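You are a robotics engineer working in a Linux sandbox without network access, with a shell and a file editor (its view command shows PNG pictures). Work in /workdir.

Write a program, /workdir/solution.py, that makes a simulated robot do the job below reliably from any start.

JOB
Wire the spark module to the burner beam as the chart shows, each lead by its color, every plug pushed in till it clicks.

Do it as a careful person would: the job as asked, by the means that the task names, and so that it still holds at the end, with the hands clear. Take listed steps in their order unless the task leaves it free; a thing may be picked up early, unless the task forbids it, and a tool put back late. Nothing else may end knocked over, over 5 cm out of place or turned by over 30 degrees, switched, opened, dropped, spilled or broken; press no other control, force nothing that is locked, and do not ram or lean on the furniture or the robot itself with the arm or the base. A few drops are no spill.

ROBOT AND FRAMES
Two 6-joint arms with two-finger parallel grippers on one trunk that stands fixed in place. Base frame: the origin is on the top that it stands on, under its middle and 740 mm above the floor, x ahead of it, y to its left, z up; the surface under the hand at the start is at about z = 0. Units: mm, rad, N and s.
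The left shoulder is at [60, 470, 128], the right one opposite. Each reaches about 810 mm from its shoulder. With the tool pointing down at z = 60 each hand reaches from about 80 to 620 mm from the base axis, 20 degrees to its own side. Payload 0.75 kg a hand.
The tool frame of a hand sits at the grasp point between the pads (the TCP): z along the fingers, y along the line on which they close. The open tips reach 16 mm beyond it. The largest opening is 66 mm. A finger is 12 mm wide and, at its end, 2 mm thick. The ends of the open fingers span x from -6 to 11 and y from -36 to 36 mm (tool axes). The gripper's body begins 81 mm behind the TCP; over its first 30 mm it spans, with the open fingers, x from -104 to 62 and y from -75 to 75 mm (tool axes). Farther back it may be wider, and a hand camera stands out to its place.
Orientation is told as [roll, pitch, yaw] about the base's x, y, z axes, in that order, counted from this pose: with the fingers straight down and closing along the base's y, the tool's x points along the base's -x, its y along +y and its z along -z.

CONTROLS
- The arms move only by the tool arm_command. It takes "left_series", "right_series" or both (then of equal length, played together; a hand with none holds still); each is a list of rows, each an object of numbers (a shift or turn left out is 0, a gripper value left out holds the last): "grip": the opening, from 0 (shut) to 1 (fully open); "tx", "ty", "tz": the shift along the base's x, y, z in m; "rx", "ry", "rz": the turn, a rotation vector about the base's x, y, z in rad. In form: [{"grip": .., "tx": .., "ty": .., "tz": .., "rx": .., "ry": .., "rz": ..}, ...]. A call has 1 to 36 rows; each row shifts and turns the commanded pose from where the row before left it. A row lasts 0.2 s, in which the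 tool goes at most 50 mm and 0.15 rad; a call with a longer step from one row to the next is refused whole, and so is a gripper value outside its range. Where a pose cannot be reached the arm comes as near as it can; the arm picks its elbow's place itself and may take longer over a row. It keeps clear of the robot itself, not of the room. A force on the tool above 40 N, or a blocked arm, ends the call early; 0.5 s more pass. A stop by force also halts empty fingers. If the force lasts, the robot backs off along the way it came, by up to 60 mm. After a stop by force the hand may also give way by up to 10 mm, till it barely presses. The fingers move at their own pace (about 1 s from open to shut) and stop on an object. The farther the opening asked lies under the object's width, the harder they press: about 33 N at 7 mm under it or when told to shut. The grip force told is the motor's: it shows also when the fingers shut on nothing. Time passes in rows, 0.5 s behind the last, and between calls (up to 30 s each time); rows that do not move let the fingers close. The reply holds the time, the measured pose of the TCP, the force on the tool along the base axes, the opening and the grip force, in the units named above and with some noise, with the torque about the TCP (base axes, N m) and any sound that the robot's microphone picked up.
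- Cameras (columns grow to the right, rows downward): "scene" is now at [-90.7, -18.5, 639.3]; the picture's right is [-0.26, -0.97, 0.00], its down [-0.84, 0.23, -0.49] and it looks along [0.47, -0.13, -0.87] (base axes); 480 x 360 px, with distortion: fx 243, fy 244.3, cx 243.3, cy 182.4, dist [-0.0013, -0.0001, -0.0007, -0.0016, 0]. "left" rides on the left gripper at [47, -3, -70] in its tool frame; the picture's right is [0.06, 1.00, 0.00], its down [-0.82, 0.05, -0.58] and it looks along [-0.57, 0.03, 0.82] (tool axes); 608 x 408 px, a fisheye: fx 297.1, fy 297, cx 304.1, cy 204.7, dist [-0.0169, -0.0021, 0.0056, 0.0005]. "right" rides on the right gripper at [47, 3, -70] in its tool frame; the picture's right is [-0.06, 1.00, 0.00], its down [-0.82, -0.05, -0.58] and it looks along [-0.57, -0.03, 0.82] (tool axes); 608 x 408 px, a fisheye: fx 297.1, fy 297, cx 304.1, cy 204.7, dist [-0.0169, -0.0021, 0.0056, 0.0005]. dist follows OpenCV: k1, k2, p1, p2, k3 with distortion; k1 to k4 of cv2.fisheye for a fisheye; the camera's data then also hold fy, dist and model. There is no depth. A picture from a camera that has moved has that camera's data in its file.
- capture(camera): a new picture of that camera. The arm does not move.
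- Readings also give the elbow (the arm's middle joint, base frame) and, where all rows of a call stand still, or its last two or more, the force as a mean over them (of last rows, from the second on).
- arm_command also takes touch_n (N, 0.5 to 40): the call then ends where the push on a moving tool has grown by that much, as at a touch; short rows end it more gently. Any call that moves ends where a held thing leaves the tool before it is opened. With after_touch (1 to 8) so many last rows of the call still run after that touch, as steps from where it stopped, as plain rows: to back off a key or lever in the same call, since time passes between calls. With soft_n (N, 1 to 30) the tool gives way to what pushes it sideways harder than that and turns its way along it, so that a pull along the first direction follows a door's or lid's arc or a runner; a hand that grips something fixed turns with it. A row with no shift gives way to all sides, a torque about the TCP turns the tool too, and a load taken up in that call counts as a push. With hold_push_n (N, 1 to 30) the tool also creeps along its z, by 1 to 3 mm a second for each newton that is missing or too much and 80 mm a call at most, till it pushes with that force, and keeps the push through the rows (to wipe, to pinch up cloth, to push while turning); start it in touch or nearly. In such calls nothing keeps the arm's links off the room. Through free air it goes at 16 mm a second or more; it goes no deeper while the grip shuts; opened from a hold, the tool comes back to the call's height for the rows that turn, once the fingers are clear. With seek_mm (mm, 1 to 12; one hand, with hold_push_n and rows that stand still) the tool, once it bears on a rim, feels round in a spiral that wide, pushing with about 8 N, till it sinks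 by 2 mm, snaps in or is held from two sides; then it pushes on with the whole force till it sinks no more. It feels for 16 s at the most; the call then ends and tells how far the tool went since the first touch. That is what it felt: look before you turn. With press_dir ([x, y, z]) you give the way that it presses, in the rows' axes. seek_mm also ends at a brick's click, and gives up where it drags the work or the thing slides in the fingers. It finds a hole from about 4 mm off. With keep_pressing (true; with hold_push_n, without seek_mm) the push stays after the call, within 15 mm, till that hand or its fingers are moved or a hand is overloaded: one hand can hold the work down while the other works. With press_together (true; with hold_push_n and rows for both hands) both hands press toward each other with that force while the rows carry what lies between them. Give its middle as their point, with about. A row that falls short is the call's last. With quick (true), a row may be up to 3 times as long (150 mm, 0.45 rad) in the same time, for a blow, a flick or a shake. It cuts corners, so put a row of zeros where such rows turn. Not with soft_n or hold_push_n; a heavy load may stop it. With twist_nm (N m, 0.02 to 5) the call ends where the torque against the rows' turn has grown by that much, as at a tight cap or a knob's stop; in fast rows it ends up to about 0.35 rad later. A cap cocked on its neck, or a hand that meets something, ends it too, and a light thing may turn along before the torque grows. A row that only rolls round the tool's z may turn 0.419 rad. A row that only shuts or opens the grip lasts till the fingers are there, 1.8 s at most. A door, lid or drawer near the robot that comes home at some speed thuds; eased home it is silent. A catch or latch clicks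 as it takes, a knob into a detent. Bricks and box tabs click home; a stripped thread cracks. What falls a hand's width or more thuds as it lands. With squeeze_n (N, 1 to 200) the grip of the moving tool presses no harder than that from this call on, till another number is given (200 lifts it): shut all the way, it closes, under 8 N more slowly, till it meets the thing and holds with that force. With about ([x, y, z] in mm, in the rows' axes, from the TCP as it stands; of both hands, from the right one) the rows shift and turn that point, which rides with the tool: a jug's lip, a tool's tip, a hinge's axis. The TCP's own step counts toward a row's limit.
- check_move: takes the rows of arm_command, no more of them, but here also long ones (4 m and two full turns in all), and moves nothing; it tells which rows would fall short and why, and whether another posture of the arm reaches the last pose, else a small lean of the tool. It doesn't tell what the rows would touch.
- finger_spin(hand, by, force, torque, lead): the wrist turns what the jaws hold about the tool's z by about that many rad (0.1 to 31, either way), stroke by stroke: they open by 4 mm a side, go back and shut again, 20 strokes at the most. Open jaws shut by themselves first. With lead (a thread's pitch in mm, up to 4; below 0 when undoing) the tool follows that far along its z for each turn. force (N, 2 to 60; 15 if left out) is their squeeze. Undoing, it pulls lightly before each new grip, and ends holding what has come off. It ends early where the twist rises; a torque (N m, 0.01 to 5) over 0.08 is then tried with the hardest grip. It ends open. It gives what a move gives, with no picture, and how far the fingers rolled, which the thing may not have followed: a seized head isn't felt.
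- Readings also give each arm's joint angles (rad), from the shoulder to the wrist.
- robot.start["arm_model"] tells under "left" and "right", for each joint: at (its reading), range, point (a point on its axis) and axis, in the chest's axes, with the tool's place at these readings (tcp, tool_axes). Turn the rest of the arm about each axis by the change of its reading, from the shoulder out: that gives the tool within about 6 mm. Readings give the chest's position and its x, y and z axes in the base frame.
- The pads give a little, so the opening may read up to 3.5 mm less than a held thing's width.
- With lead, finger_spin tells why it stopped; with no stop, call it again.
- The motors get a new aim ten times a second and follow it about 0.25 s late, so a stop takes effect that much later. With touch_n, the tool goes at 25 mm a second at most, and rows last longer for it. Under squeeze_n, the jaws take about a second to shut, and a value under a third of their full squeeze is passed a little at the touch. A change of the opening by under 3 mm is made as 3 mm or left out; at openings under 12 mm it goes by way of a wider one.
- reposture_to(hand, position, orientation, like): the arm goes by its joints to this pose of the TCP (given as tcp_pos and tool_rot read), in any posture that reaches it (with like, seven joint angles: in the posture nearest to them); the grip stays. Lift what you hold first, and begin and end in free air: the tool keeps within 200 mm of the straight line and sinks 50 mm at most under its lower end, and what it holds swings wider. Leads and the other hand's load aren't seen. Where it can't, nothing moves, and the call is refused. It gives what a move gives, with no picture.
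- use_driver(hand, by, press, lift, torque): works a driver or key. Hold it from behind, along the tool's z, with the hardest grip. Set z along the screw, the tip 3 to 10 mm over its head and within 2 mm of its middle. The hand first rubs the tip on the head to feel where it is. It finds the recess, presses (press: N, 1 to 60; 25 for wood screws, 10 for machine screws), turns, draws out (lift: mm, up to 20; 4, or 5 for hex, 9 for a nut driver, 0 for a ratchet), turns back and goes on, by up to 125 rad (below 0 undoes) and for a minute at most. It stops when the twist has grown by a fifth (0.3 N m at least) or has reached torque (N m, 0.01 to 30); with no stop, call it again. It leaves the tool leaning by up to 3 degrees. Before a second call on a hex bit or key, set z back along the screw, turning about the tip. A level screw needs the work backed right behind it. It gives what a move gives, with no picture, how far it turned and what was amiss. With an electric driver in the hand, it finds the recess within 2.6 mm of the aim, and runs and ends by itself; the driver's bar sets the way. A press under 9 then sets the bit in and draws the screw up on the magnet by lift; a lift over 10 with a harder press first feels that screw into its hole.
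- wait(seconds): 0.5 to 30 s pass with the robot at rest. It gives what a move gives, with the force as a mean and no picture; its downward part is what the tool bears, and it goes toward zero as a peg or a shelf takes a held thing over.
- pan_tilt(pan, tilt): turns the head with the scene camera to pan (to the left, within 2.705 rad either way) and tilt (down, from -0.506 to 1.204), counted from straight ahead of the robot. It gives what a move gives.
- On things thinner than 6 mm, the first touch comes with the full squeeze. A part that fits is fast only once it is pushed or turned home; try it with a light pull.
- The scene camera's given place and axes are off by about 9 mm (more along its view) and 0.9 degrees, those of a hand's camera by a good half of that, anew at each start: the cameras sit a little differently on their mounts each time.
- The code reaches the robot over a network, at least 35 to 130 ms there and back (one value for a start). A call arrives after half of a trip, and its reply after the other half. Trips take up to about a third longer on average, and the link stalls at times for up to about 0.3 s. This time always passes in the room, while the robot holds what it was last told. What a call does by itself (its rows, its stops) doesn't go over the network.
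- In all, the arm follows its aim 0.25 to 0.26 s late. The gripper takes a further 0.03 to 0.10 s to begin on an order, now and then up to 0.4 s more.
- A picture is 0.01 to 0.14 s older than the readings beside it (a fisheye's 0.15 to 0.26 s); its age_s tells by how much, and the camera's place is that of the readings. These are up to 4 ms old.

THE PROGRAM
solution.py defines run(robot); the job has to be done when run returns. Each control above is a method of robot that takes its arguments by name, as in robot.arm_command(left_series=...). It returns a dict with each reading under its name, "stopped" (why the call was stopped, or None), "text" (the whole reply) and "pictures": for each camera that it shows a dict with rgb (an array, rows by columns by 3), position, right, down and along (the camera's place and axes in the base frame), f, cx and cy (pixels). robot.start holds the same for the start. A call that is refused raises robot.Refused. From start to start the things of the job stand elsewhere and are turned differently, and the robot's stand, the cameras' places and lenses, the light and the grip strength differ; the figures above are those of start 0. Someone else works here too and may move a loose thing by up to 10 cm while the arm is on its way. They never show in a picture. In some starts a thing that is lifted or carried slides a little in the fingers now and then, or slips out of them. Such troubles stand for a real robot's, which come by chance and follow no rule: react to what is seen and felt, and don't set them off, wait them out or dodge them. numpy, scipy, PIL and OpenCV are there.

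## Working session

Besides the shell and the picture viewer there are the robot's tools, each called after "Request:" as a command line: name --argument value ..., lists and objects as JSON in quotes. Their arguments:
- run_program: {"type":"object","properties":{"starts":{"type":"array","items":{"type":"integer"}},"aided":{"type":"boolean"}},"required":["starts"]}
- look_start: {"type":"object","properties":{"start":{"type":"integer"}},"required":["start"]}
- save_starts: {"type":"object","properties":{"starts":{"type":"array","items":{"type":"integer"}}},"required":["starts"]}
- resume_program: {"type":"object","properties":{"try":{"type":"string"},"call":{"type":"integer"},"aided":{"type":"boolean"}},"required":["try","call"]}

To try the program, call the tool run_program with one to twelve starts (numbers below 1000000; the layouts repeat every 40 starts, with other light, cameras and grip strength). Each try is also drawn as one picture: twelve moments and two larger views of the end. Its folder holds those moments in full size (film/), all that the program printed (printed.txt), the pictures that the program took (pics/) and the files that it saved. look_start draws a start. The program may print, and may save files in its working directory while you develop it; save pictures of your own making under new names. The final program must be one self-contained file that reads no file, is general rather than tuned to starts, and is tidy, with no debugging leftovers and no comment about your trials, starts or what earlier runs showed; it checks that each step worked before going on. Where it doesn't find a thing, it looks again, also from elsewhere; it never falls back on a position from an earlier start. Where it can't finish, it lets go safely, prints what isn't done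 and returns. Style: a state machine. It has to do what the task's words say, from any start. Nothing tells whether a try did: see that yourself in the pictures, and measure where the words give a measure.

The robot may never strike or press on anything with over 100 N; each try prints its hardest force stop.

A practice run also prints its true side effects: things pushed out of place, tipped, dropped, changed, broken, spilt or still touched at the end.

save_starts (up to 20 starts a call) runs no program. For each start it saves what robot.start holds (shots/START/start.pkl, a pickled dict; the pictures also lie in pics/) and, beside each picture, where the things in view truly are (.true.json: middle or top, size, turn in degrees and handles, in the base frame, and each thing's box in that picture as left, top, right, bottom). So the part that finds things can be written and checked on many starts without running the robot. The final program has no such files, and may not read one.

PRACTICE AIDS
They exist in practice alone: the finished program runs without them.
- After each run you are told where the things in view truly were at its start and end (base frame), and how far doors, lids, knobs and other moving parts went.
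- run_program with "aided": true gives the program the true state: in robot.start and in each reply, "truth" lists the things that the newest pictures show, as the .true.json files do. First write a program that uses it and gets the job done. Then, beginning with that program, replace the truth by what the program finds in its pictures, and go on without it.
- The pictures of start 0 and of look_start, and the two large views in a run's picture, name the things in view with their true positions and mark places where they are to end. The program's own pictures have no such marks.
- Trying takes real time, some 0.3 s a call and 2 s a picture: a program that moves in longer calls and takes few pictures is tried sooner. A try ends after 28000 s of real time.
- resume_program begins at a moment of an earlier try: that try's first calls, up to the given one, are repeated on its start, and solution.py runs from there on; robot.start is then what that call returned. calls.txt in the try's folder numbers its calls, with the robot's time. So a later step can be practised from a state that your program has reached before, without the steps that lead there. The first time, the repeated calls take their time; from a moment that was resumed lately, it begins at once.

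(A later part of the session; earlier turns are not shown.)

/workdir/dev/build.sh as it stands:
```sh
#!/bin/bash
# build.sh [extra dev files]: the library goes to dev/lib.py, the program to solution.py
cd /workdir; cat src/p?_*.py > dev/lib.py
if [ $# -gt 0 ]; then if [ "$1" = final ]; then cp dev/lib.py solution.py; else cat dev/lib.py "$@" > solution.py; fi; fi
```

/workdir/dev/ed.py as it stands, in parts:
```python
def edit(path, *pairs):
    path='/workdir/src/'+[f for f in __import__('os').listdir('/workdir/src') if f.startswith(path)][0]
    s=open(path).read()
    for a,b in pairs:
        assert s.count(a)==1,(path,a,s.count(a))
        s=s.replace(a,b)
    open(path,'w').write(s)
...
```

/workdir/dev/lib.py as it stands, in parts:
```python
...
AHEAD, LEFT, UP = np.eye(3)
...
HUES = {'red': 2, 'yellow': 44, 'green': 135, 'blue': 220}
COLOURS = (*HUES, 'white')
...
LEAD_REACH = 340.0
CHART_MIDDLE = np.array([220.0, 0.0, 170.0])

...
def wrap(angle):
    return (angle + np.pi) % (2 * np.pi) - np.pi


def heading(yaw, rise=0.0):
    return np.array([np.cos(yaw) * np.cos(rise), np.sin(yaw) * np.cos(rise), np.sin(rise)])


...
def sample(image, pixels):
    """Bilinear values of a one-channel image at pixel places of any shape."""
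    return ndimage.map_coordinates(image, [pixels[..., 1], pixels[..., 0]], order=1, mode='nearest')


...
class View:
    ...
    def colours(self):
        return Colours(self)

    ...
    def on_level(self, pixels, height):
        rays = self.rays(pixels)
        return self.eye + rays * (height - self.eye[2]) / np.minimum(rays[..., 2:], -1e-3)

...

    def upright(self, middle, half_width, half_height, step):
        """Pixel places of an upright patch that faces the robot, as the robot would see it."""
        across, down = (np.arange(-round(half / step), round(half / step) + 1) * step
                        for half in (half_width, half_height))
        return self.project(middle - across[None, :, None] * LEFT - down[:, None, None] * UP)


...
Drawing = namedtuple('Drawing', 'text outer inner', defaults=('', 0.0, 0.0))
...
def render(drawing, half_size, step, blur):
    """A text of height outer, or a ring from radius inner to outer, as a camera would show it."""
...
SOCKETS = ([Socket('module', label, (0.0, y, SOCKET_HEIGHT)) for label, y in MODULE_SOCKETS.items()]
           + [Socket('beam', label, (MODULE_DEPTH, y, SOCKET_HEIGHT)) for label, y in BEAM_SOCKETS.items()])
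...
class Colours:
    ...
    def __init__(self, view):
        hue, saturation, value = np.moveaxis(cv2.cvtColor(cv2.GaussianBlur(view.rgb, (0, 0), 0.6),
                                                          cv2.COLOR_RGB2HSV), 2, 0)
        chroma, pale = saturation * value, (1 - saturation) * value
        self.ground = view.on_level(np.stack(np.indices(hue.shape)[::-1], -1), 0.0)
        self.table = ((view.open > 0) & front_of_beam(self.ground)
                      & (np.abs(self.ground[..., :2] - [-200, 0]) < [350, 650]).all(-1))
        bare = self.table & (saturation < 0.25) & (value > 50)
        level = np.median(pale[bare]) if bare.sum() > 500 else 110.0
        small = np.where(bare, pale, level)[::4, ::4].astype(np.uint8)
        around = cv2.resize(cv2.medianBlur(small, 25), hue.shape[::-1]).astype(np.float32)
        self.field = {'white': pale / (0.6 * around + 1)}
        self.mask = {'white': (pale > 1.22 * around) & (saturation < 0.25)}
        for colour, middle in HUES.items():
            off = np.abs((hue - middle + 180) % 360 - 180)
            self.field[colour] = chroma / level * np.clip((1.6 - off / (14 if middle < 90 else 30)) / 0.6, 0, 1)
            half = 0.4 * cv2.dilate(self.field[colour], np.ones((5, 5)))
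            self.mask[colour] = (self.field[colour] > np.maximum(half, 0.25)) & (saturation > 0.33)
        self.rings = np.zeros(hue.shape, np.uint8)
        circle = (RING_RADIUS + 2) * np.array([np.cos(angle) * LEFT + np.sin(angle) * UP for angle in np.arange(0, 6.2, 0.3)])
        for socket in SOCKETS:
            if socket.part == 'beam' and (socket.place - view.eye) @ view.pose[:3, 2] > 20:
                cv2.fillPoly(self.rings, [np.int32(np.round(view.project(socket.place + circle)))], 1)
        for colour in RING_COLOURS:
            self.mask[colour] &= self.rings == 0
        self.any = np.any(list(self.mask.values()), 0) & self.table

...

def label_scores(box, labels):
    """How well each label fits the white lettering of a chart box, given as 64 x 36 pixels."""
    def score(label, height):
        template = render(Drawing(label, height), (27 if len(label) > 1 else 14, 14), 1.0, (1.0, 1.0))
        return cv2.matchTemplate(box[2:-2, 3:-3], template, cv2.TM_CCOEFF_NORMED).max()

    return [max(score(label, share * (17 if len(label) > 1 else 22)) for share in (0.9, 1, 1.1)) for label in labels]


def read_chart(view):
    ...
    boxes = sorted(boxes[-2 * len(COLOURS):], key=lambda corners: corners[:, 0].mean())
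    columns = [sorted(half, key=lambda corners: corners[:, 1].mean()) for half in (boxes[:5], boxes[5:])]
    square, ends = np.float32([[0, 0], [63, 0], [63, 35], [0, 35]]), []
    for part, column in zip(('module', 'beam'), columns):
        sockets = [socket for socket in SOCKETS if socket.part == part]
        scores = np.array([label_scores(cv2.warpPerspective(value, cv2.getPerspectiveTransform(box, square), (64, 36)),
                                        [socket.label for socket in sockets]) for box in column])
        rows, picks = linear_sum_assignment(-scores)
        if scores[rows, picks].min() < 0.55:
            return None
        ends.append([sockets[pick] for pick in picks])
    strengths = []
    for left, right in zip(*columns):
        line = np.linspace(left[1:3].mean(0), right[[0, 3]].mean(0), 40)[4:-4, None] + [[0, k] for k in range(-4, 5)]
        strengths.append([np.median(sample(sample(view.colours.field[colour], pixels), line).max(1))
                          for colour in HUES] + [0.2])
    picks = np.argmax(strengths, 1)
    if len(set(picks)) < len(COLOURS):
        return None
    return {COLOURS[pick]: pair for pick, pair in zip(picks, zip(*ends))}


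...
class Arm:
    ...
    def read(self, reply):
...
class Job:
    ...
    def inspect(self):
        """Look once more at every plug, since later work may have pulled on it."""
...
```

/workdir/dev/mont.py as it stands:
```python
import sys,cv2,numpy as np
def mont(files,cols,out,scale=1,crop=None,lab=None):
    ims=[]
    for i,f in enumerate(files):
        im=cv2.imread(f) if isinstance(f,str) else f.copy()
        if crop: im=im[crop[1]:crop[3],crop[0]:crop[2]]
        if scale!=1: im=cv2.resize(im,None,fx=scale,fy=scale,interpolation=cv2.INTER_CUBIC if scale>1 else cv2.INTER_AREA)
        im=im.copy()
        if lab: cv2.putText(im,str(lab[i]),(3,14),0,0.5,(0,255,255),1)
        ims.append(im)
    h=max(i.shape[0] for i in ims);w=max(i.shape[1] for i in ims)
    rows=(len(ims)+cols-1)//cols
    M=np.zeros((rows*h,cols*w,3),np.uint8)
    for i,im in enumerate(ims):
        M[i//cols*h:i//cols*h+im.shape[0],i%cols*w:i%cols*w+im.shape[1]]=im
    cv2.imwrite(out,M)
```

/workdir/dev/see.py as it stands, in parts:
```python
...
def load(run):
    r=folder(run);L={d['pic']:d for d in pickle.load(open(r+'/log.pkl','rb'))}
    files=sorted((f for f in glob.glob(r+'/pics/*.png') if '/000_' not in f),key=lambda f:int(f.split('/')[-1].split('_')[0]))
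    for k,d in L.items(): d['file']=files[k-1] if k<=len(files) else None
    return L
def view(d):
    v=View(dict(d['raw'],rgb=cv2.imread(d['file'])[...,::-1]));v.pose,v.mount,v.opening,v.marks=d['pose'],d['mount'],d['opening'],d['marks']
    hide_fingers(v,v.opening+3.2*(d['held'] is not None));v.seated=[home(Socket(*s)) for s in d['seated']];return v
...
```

View /workdir/v/a.png

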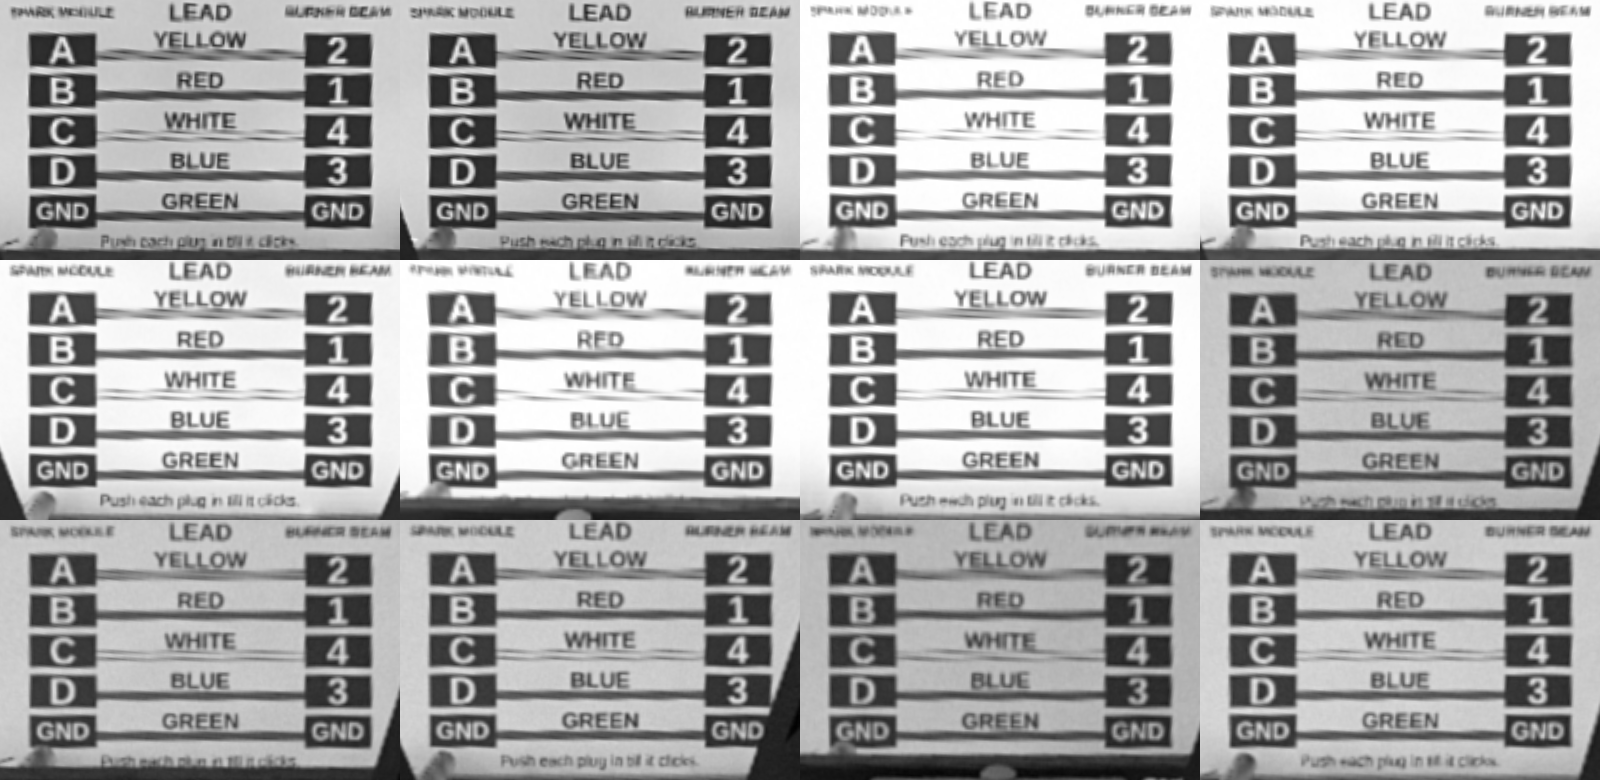

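```bash
cd /workdir/dev; cat ed.py; python3 - <<'E'
from ed import *
edit('p0',("CHART_MIDDLE = np.array([220.0, 0.0, 170.0])","""
# The chart leans back behind the beam; it has a row for each lead, with a dark box at either end.
CHART_MIDDLE, CHART_LEAN = np.array([253.0, 0.0, 127.0]), 0.52
CHART_ROW_PITCH, CHART_BOX = 40.4, (33.7, 16.6)"""))
edit('p1',('''    def upright(self, middle, half_width, half_height, step):
        """Pixel places of an upright patch that faces the robot, as the robot would see it."""''','''    def upright(self, middle, half_width, half_height, step, lean=0.0):
        """Pixel places of a patch that stands facing the robot, as the robot would see it."""'''),
("down[:, None, None] * UP)","down[:, None, None] * heading(0, np.pi / 2 - lean))"))
s=open('/workdir/src/p3_leads.py').read()
s=s[:s.index('def label_scores')]+'''def label_score(box, label):
    """How well a label fits the white lettering in a box of the chart."""
    half_width, height = (28, 15.5) if len(label) > 1 else (14, 23)
    return max(cv2.matchTemplate(box, render(Drawing(label, share * height), (half_width, 13), 1.0, (1.2, 1.2)),
                                 cv2.TM_CCOEFF_NORMED).max() for share in (0.92, 1, 1.08))


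def read_chart(view):
    """The two sockets for each colour as the chart shows them, or None if this view does not tell."""
    pixels = view.upright(CHART_MIDDLE, 260, 170, 1.0, CHART_LEAN)
    grey = sample(view.grey, pixels)
    down, across = np.abs(np.mgrid[-100:101, -42:43])
    pattern = np.float32((across > CHART_BOX[0]) | (np.abs(wrap(2 * np.pi * down / CHART_ROW_PITCH))
                                                    > 2 * np.pi * CHART_BOX[1] / CHART_ROW_PITCH))
    fits = cv2.matchTemplate(grey, pattern, cv2.TM_CCOEFF_NORMED)
    columns, ends = [], []
    for part, half in zip(('module', 'beam'), np.array_split(np.arange(fits.shape[1]), 2)):
        top, left = np.unravel_index(fits[:, half].argmax(), fits[:, half].shape)
        boxes = [(half[left] + 42, top + 100 + round(row * CHART_ROW_PITCH)) for row in range(-2, 3)]
        sockets = [socket for socket in SOCKETS if socket.part == part]
        scores = np.array([[label_score(grey[y - 17:y + 18, x - 33:x + 34], socket.label) for socket in sockets]
                           for x, y in boxes])
        rows, picks = linear_sum_assignment(-scores)
        if scores[rows, picks].min() < 0.55:
            return None
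        columns.append(np.array(boxes))
        ends.append([sockets[pick] for pick in picks])
    strengths = []
    for left, right in zip(*columns):
        line = np.linspace(left, right, 40)[7:-7, None] + [[0, below] for below in range(-2, 11)]
        strengths.append([np.median(sample(sample(view.colours.field[colour], pixels), line).max(1))
                          for colour in HUES] + [0.15])
    picks = np.argmax(strengths, 1)
    if len(set(picks)) < len(COLOURS):
        return None
    return {COLOURS[pick]: pair for pick, pair in zip(picks, zip(*ends))}
'''
open('/workdir/src/p3_leads.py','w').write(s)
E
./build.sh; cat > c3.py <<'E'
from see import *
import lib,inspect
src=inspect.getsource(read_chart).replace("        if scores[rows","        print(part,'%.2f'%fits[:,half].max(),boxes[2],np.round(scores[rows,picks]*100),np.round(100*(scores[rows,picks]-np.sort(scores,1)[:,-2])),end=' ')\n        if scores[rows").replace("    picks = np.argmax(strengths, 1)","    picks = np.argmax(strengths, 1);print(np.round(100*np.sort(np.array(strengths)[:,:4],1)[:,-2:]).astype(int).tolist())")
exec(src)
for run,ks in (('13_0',[16,17]),('13_1',[16,17,18,19,20]),('13_2',[17,18,19,20,21])):
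    L=load(run)
    for k in ks:
        r=read_chart(view(L[k]));print('   ',r and {c:a.label+b.label for c,(a,b) in r.items()})
E
python3 c3.py
```

```text
def edit(path, *pairs):
    path='/workdir/src/'+[f for f in __import__('os').listdir('/workdir/src') if f.startswith(path)][0]
    s=open(path).read()
    for a,b in pairs:
        assert s.count(a)==1,(path,a,s.count(a))
        s=s.replace(a,b)
    open(path,'w').write(s)
def between(path,a,b,new):
    path='/workdir/src/'+[f for f in __import__('os').listdir('/workdir/src') if f.startswith(path)][0]
    s=open(path).read();i=s.index(a);j=s.index(b,i);open(path,'w').write(s[:i]+new+s[j:])
module 0.73 (np.int64(123), np.int64(171)) [97. 93. 97. 93. 95.] [37. 21. 26. 21. 46.] beam 0.77 (np.int64(398), np.int64(171)) [95. 96. 97. 95. 93.] [20. 21. 25. 17. 36.] [[0, 88], [0, 69], [0, 10], [3, 53], [8, 35]]
    {'yellow': 'A2', 'red': 'B1', 'white': 'C4', 'blue': 'D3', 'green': 'GNDGND'}
module 0.73 (np.int64(123), np.int64(171)) [98. 94. 97. 93. 94.] [37. 27. 26. 20. 45.] beam 0.78 (np.int64(398), np.int64(171)) [95. 96. 96. 94. 93.] [20. 20. 22. 14. 35.] [[0, 92], [0, 72], [0, 10], [3, 54], [10, 37]]
    {'yellow': 'A2', 'red': 'B1', 'white': 'C4', 'blue': 'D3', 'green': 'GNDGND'}
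module 0.74 (np.int64(122), np.int64(170)) [96. 91. 96. 90. 94.] [35. 17. 23. 20. 47.] beam 0.79 (np.int64(398), np.int64(170)) [96. 96. 95. 94. 93.] [19. 18. 21. 15. 37.] [[0, 82], [0, 68], [0, 6], [0, 50], [1, 35]]
    {'yellow': 'A2', 'red': 'B1', 'white': 'C4', 'blue': 'D3', 'green': 'GNDGND'}
module 0.74 (np.int64(122), np.int64(171)) [97. 95. 95. 93. 95.] [35. 22. 24. 23. 44.] beam 0.79 (np.int64(397), np.int64(171)) [96. 96. 97. 95. 96.] [19. 18. 23. 15. 40.] [[0, 90], [2, 73], [0, 9], [0, 54], [10, 37]]
    {'yellow': 'A2', 'red': 'B1', 'white': 'C4', 'blue': 'D3', 'green': 'GNDGND'}
module 0.76 (np.int64(122), np.int64(170)) [97. 94. 96. 92. 94.] [36. 21. 25. 20. 45.] beam 0.80 (np.int64(398), np.int64(170)) [96. 96. 97. 96. 93.] [19. 17. 25. 15. 34.] [[0, 97], [1, 78], [0, 8], [1, 58], [6, 41]]
    {'yellow': 'A2', 'red': 'B1', 'white': 'C4', 'blue': 'D3', 'green': 'GNDGND'}
module 0.74 (np.int64(122), np.int64(170)) [96. 90. 94. 90. 92.] [34. 17. 21. 18. 45.] beam 0.78 (np.int64(398), np.int64(170)) [94. 96. 97. 94. 92.] [18. 21. 24. 16. 31.] [[0, 76], [0, 64], [0, 8], [0, 44], [6, 32]]
    {'yellow': 'A2', 'red': 'B1', 'white': 'C4', 'blue': 'D3', 'green': 'GNDGND'}
module 0.75 (np.int64(123), np.int64(170)) [98. 93. 97. 94. 93.] [35. 21. 24. 23. 44.] beam 0.80 (np.int64(398), np.int64(170)) [95. 96. 97. 94. 94.] [20. 18. 24. 18. 38.] [[0, 90], [3, 72], [0, 9], [0, 51], [6, 37]]
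    {'yellow': 'A2', 'red': 'B1', 'white': 'C4', 'blue': 'D3', 'green': 'GNDGND'}
module 0.74 (np.int64(123), np.int64(171)) [95. 93. 95. 93. 93.] [34. 20. 23. 23. 41.] beam 0.78 (np.int64(398), np.int64(171)) [96. 95. 96. 95. 92.] [18. 18. 23. 13. 33.] [[0, 96], [3, 76], [0, 26], [8, 39], [23, 35]]
    None
module 0.74 (np.int64(123), np.int64(171)) [96. 93. 96. 94. 93.] [34. 20. 25. 22. 44.] beam 0.78 (np.int64(398), np.int64(171)) [96. 96. 95. 95. 93.] [18. 18. 21. 15. 34.] [[0, 100], [4, 80], [0, 26], [11, 43], [24, 38]]
    None
module 0.74 (np.int64(123), np.int64(170)) [96. 94. 96. 93. 93.] [35. 27. 25. 22. 45.] beam 0.66 (np.int64(398), np.int64(170)) [95. 97. 96. 95. 94.] [18. 20. 23. 16. 35.] [[0, 104], [7, 84], [0, 27], [17, 45], [24, 40]]
    None
module 0.74 (np.int64(122), np.int64(171)) [96. 91. 94. 91. 91.] [34. 17. 25. 22. 43.] beam 0.78 (np.int64(398), np.int64(171)) [92. 94. 95. 94. 92.] [17. 19. 25. 16. 32.] [[0, 95], [2, 75], [0, 28], [9, 36], [23, 36]]
    None
module 0.75 (np.int64(123), np.int64(171)) [97. 93. 96. 92. 93.] [34. 19. 25. 23. 43.] beam 0.78 (np.int64(398), np.int64(171)) [95. 97. 96. 96. 93.] [18. 20. 23. 14. 34.] [[0, 99], [3, 78], [0, 26], [7, 42], [24, 36]]
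    None
```

```bash
cd /workdir/dev; python3 - <<'E'
from ed import *
edit('p3',('''        strengths.append([np.median(sample(sample(view.colours.field[colour], pixels), line).max(1))
                          for colour in HUES] + [0.15])
    picks = np.argmax(strengths, 1)
    if len(set(picks)) < len(COLOURS):
        return None
''','''        strengths.append([np.median(np.ptp(sample(sample(view.colours.field[colour], pixels), line), axis=1))
                          for colour in HUES] + [0.2])
    rows, picks = linear_sum_assignment(strengths, maximize=True)
    if np.array(strengths)[rows, picks].min() < 0.2:
        return None
'''),("for below in range(-2, 11)]","for below in range(-2, 17)]"),
('''        hue, saturation, value = np.moveaxis(cv2.cvtColor(cv2.GaussianBlur(view.rgb, (0, 0), 0.6),
                                                          cv2.COLOR_RGB2HSV), 2, 0)
        chroma, pale = saturation * value, (1 - saturation) * value
        self.ground = view.on_level(np.stack(np.indices(hue.shape)[::-1], -1), 0.0)
''','''        self.ground = view.on_level(np.stack(np.indices(view.grey.shape)[::-1], -1), 0.0)
'''),
('''        bare = self.table & (saturation < 0.25) & (value > 50)
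        level = np.median(pale[bare]) if bare.sum() > 500 else 110.0
''','''        rgb = cv2.GaussianBlur(view.rgb, (0, 0), 0.6)
        bare = self.table & (rgb.min(2) > 0.72 * rgb.max(2)) & (view.grey > 45)
        cast = np.median(rgb[bare], 0) if bare.sum() > 500 else np.full(3, 110, np.float32)
        level = cast.mean()
        hue, saturation, value = np.moveaxis(cv2.cvtColor(rgb * level / cast, cv2.COLOR_RGB2HSV), 2, 0)
        chroma, pale = saturation * value, (1 - saturation) * value
'''))
E
./build.sh; sed -i 's|.replace("    picks = np.argmax(strengths, 1)","    picks = np.argmax(strengths, 1);print|.replace("    rows, picks = linear_sum_assignment(strengths, maximize=True)","    rows, picks = linear_sum_assignment(strengths, maximize=True);print|' c3.py; python3 c3.py | sed 's/.*\] \[\[/[[/'; sed -n '/#116/,/#152/p' ../runs/013_start0/trace.txt | cut -c1-230; python3 see.py 13_0 47,48,53,54,59,64,65,199,203,209,223,231 4 1.6 180,20,420,220
```

```text
[[0, 72], [16, 69], [0, 3], [16, 50], [18, 35]]
    {'yellow': 'A2', 'red': 'B1', 'white': 'C4', 'blue': 'D3', 'green': 'GNDGND'}
[[0, 76], [16, 72], [0, 4], [15, 52], [18, 37]]
    {'yellow': 'A2', 'red': 'B1', 'white': 'C4', 'blue': 'D3', 'green': 'GNDGND'}
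[[2, 79], [2, 66], [1, 2], [1, 49], [5, 36]]
    {'yellow': 'A2', 'red': 'B1', 'white': 'C4', 'blue': 'D3', 'green': 'GNDGND'}
[[3, 87], [4, 71], [3, 7], [3, 55], [14, 37]]
    {'yellow': 'A2', 'red': 'B1', 'white': 'C4', 'blue': 'D3', 'green': 'GNDGND'}
[[0, 86], [7, 76], [0, 4], [6, 59], [13, 41]]
    {'yellow': 'A2', 'red': 'B1', 'white': 'C4', 'blue': 'D3', 'green': 'GNDGND'}
[[2, 74], [2, 62], [2, 7], [2, 44], [13, 32]]
    {'yellow': 'A2', 'red': 'B1', 'white': 'C4', 'blue': 'D3', 'green': 'GNDGND'}
[[3, 86], [4, 70], [3, 5], [3, 52], [12, 37]]
    {'yellow': 'A2', 'red': 'B1', 'white': 'C4', 'blue': 'D3', 'green': 'GNDGND'}
[[0, 71], [9, 63], [0, 3], [9, 46], [11, 33]]
    {'yellow': 'A2', 'red': 'B1', 'white': 'C4', 'blue': 'D3', 'green': 'GNDGND'}
[[0, 74], [9, 66], [0, 3], [9, 49], [10, 37]]
    {'yellow': 'A2', 'red': 'B1', 'white': 'C4', 'blue': 'D3', 'green': 'GNDGND'}
[[0, 77], [11, 71], [0, 3], [10, 51], [11, 39]]
    {'yellow': 'A2', 'red': 'B1', 'white': 'C4', 'blue': 'D3', 'green': 'GNDGND'}
[[0, 67], [10, 61], [0, 3], [9, 43], [9, 33]]
    {'yellow': 'A2', 'red': 'B1', 'white': 'C4', 'blue': 'D3', 'green': 'GNDGND'}
[[0, 73], [9, 65], [0, 3], [9, 48], [10, 35]]
    {'yellow': 'A2', 'red': 'B1', 'white': 'C4', 'blue': 'D3', 'green': 'GNDGND'}
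   #116 pic42 r marks 18 jump [-0.2  0.2 -0.2] cpu 2.1
     refit white [-12.2   0.2  32. ] y-0.4 r-0.7 d [0.5 0.2 0. ] T[427.0, -100.0, 32.0] y0 r0 T[395.0, -300.0, 7.0] y-36 r0
CHOOSE white #116 sim 192 real 233
LOCATE white #116 sim 192 real 233
   #117 r mv [ -76.1 -199.8  180. ] err [0.  1.1 5.9] rot [ 0.8 -0.4  0.5] F [-0.8  0.6 -5.9] w 65.6  st 0.00
   #118 pic43 r marks 9 jump [0.1 0.2 0.4] cpu 1.0
     found white ['1.17 [ -43.8 -198.8    6.5] y-35.4 r-5.2'] T[427.0, -100.0, 32.0] y0 r0 T[395.0, -300.0, 7.0] y-36 r0
PLAN white #118 sim 197 real 237
   errand right 0.5 False [ -43.8 -198.8    6.5] y-35.4 r0.0 -> ('beam', '4') [  19.2 -255.    32. ] y0.0 r0.0 roll -0.25
REACH white #118 sim 197 real 237
   #119 r mv [ -45.  -198.    73.5] err [-1.3 -0.  -3.7] rot [-0.8 -0.2  0. ] F [-7.  -4.7  0.9] w 43.6  st 0.00
   #120 pic44 r marks 6 jump [-0.2  0.   0.1] cpu 0.9
     found white ['1.15 [ -43.9 -198.8    6.9] y-36.3 r-1.3'] T[427.0, -100.0, 32.0] y0 r0 T[395.0, -300.0, 7.0] y-36 r0
   #121 r mv [ -44.8 -198.1   36. ] err [-0.2 -1.1 -0. ] rot [-0.2  0.3  0.2] F [1.5 2.3 4.6] w 26.6  st 0.00
   #122 pic45 r marks 4 jump [0.5 0.1 0.2] cpu 0.7
     refit white [ -44.1 -198.6    7.1] y-36.4 r-1.1 d [-0.3  0.   0.1] T[427.0, -100.0, 32.0] y0 r0 T[395.0, -300.0, 7.0] y-36 r0
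   #123 r mv [ -45.  -197.9   19.1] err [-0.5 -1.   0.1] rot [ 0.3  0.  -0. ] F [2.1 1.6 3.7] w 26.6  st 0.00
   #124 pic46 r marks 3 jump [ 0.   0.1 -0.1] cpu 0.6
     refit white [ -43.9 -199.     6.6] y-36.2 r-0.5 d [ 0.3 -0.2 -0.5] T[427.0, -100.0, 32.0] y0 r0 T[395.0, -300.0, 7.0] y-36 r0
GRASP white #124 sim 206 real 246
   #125 grip 0 -> 11.7 sq 33.1
ALIGN white #125 sim 209 real 247
   #126 r mv [ -35.6 -251.9   50.1] err [2.7 0.8 1.2] rot [ 0.8 -0.2  0.4] F [-8.3 -3.5  2.3] w 11.7  st 0.04
   #127 pic47 r marks 3 jump [ 0.3 -0.4  0.7] cpu 0.5
     refit white [ -29.8 -254.5   40.2] y-0.3 r1.3 d [ 1.4 -0.1  0.4] T[427.0, -100.0, 32.0] y0 r0 T[408.0, -354.0, 41.0] y0 r1
     pin [-35.6   0.4   8.8] held [ 3.2 -0.1 12. ] vs first [-1.4 -0.1  0.3] [ 0.4 -0.9  0.8]
   #128 r mv [ -10.8 -251.9   43.8] err [-0.8 -0.4 -0.8] rot [-0.2  0.6 -0.1] F [-8.  -3.7  0.6] w 11.7  st 0.02
   #129 pic48 r marks 2 jump [-0.   0.1 -0.2] cpu 0.7
     refit white NONE T[427.0, -100.0, 32.0] y0 r0 T[429.0, -355.0, 31.0] y0 r-1
  TROUBLE the white plug is not to be made out in the fingers
RECOVER white #129 sim 214 real 258
   #130 r mv [ -52.5 -252.3   42.7] err [-0.2  0.2  3.2] rot [ 0.  -0.5 -0.2] F [ 7.9  3.8 -4.8] w 11.7  st 0.00
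   #131 r mv [-132.6 -255.3   63.7] err [-0.6 -0.6 -1.2] rot [-0.1  0.1 -0.2] F [0.8 0.9 5.5] w 11.7  st 0.27
   #132 r mv [-132.6 -255.3   20.2] err [0.1 0.4 0.8] rot [-0.1  0.2  0.1] F [-1.1  2.7  5.2] w 11.7  st 0.66
   #133 grip 24.0 -> 23.5 sq 0.0
   #134 r mv [-132.6 -255.3   68.7] err [2.6 0.1 5.5] rot [ 0.3 -0.9  0. ] F [ 1.9  0.1 -8.2] w 23.5  st 0.22
CHOOSE white #134 sim 224 real 269
LOCATE white #134 sim 224 real 269
   #135 r mv [-160.3 -255.4  180. ] err [ 2.7 -0.3 -4.3] rot [-0.8  0.3 -0.7] F [-7.4 -2.4 -5.3] w 65.8  st 0.00
   #136 pic49 r marks 6 jump [-0.   0.  -0.2] cpu 1.0
     found white ['1.20 [-127.3 -260.     7.8] y-14.0 r-5.6'] T[427.0, -100.0, 32.0] y0 r0 T[312.0, -360.0, 8.0] y-18 r-7
PLAN white #136 sim 226 real 272
   errand right 0.3 False [-127.3 -260.     7.8] y-14.0 r0.0 -> ('beam', '4') [  19.2 -255.    32. ] y0.0 r0.0 roll 0.00
REACH white #136 sim 226 real 272
   #137 r mv [-126.1 -260.3   74.7] err [-2.2 -1.3 -1. ] rot [-0.3  0.   0.1] F [1.5 0.  5.2] w 43.8  st 0.00
   #138 pic50 r marks 3 jump [-0.  -0.   0.1] cpu 0.7
     found white ['1.20 [-126.8 -260.3    6.7] y-14.1 r-6.2'] T[427.0, -100.0, 32.0] y0 r0 T[312.0, -360.0, 8.0] y-18 r-7
   #139 r mv [-124.4 -260.9   35.4] err [1.6 0.8 0.1] rot [ 0.1 -0.4  0. ] F [-7.5 -2.8 -0.5] w 26.8  st 0.00
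   #140 pic51 r marks 0 jump [0. 0. 0.] cpu 0.1
     refit white [-126.9 -260.1    7.1] y-14.0 r-7.0 d [-0.2  0.2  0.4] T[427.0, -100.0, 32.0] y0 r0 T[312.0, -360.0, 8.0] y-18 r-7
   #141 r mv [-124.3 -260.7   18.8] err [-2.6 -0.9 -0.2] rot [ 0.1  0.3 -0.1] F [0.9 2.9 5.3] w 26.8  st 0.06
   #142 pic52 r marks 0 jump [0. 0. 0.] cpu 0.1
     refit white [-127.1 -260.4    7.1] y-13.8 r-7.0 d [-0.1 -0.3 -0. ] T[427.0, -100.0, 32.0] y0 r0 T[312.0, -360.0, 8.0] y-18 r-7
GRASP white #142 sim 235 real 280
   #143 grip 0 -> 11.7 sq 32.8
ALIGN white #143 sim 237 real 281
   #144 r mv [ -35.2 -255.    49.5] err [ 0.2 -0.6 -3. ] rot [ 0.3  0.5 -0.1] F [-7.9 -2.2  1.7] w 11.7  st 0.06
   #145 pic53 r marks 3 jump [-0.2 -0.3  0.3] cpu 0.8
     refit white [ -33.7 -255.9   35.6] y-0.5 r3.8 d [ 0.7 -0.1  0.3] T[427.0, -100.0, 32.0] y0 r0 T[405.0, -356.0, 37.0] y0 r1
     pin [-39.5  -1.2   5.3] held [ 1.7 -0.1 11.2] vs first [-0.7 -0.1 -0.1] [ 0.1 -4.2  0.4]
   #146 r mv [  -9.  -254.9   43.3] err [ 0.  -0.1 -0.9] rot [ 0.  -0.1 -0.2] F [-8.9 -2.  -1. ] w 11.7  st 0.00
   #147 pic54 r marks 3 jump [0.3 0.  0.3] cpu 0.8
     refit white NONE T[427.0, -100.0, 32.0] y0 r0 T[430.0, -355.0, 32.0] y-1 r-2
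  TROUBLE the white plug is not to be made out in the fingers
RECOVER white #147 sim 243 real 293
   #148 r mv [ -50.8 -254.9   42.6] err [0.5 0.5 3.5] rot [ 0.2 -0.4 -0. ] F [ 9.9  3.1 -2.4] w 11.7  st 0.00
   #149 r mv [-130.8 -254.9   62.8] err [-0.1  0.2  0.7] rot [-0.3  0.  -0.1] F [0.9 0.9 5. ] w 11.7  st 0.00
   #150 r mv [-130.8 -254.9   19.3] err [-0.3 -0.8  0.3] rot [ 0.2 -0.   0.2] F [0.8 1.7 5.2] w 11.7  st 0.22
   #151 grip 24.0 -> 23.5 sq 0.0
   #152 r mv [-130.8 -254.9   67.8] err [1.2 0.7 2.8] rot [ 0.2 -0.1  0. ] F [ 1.5 -0.9 -6.8] w 23.5  st 0.00
```

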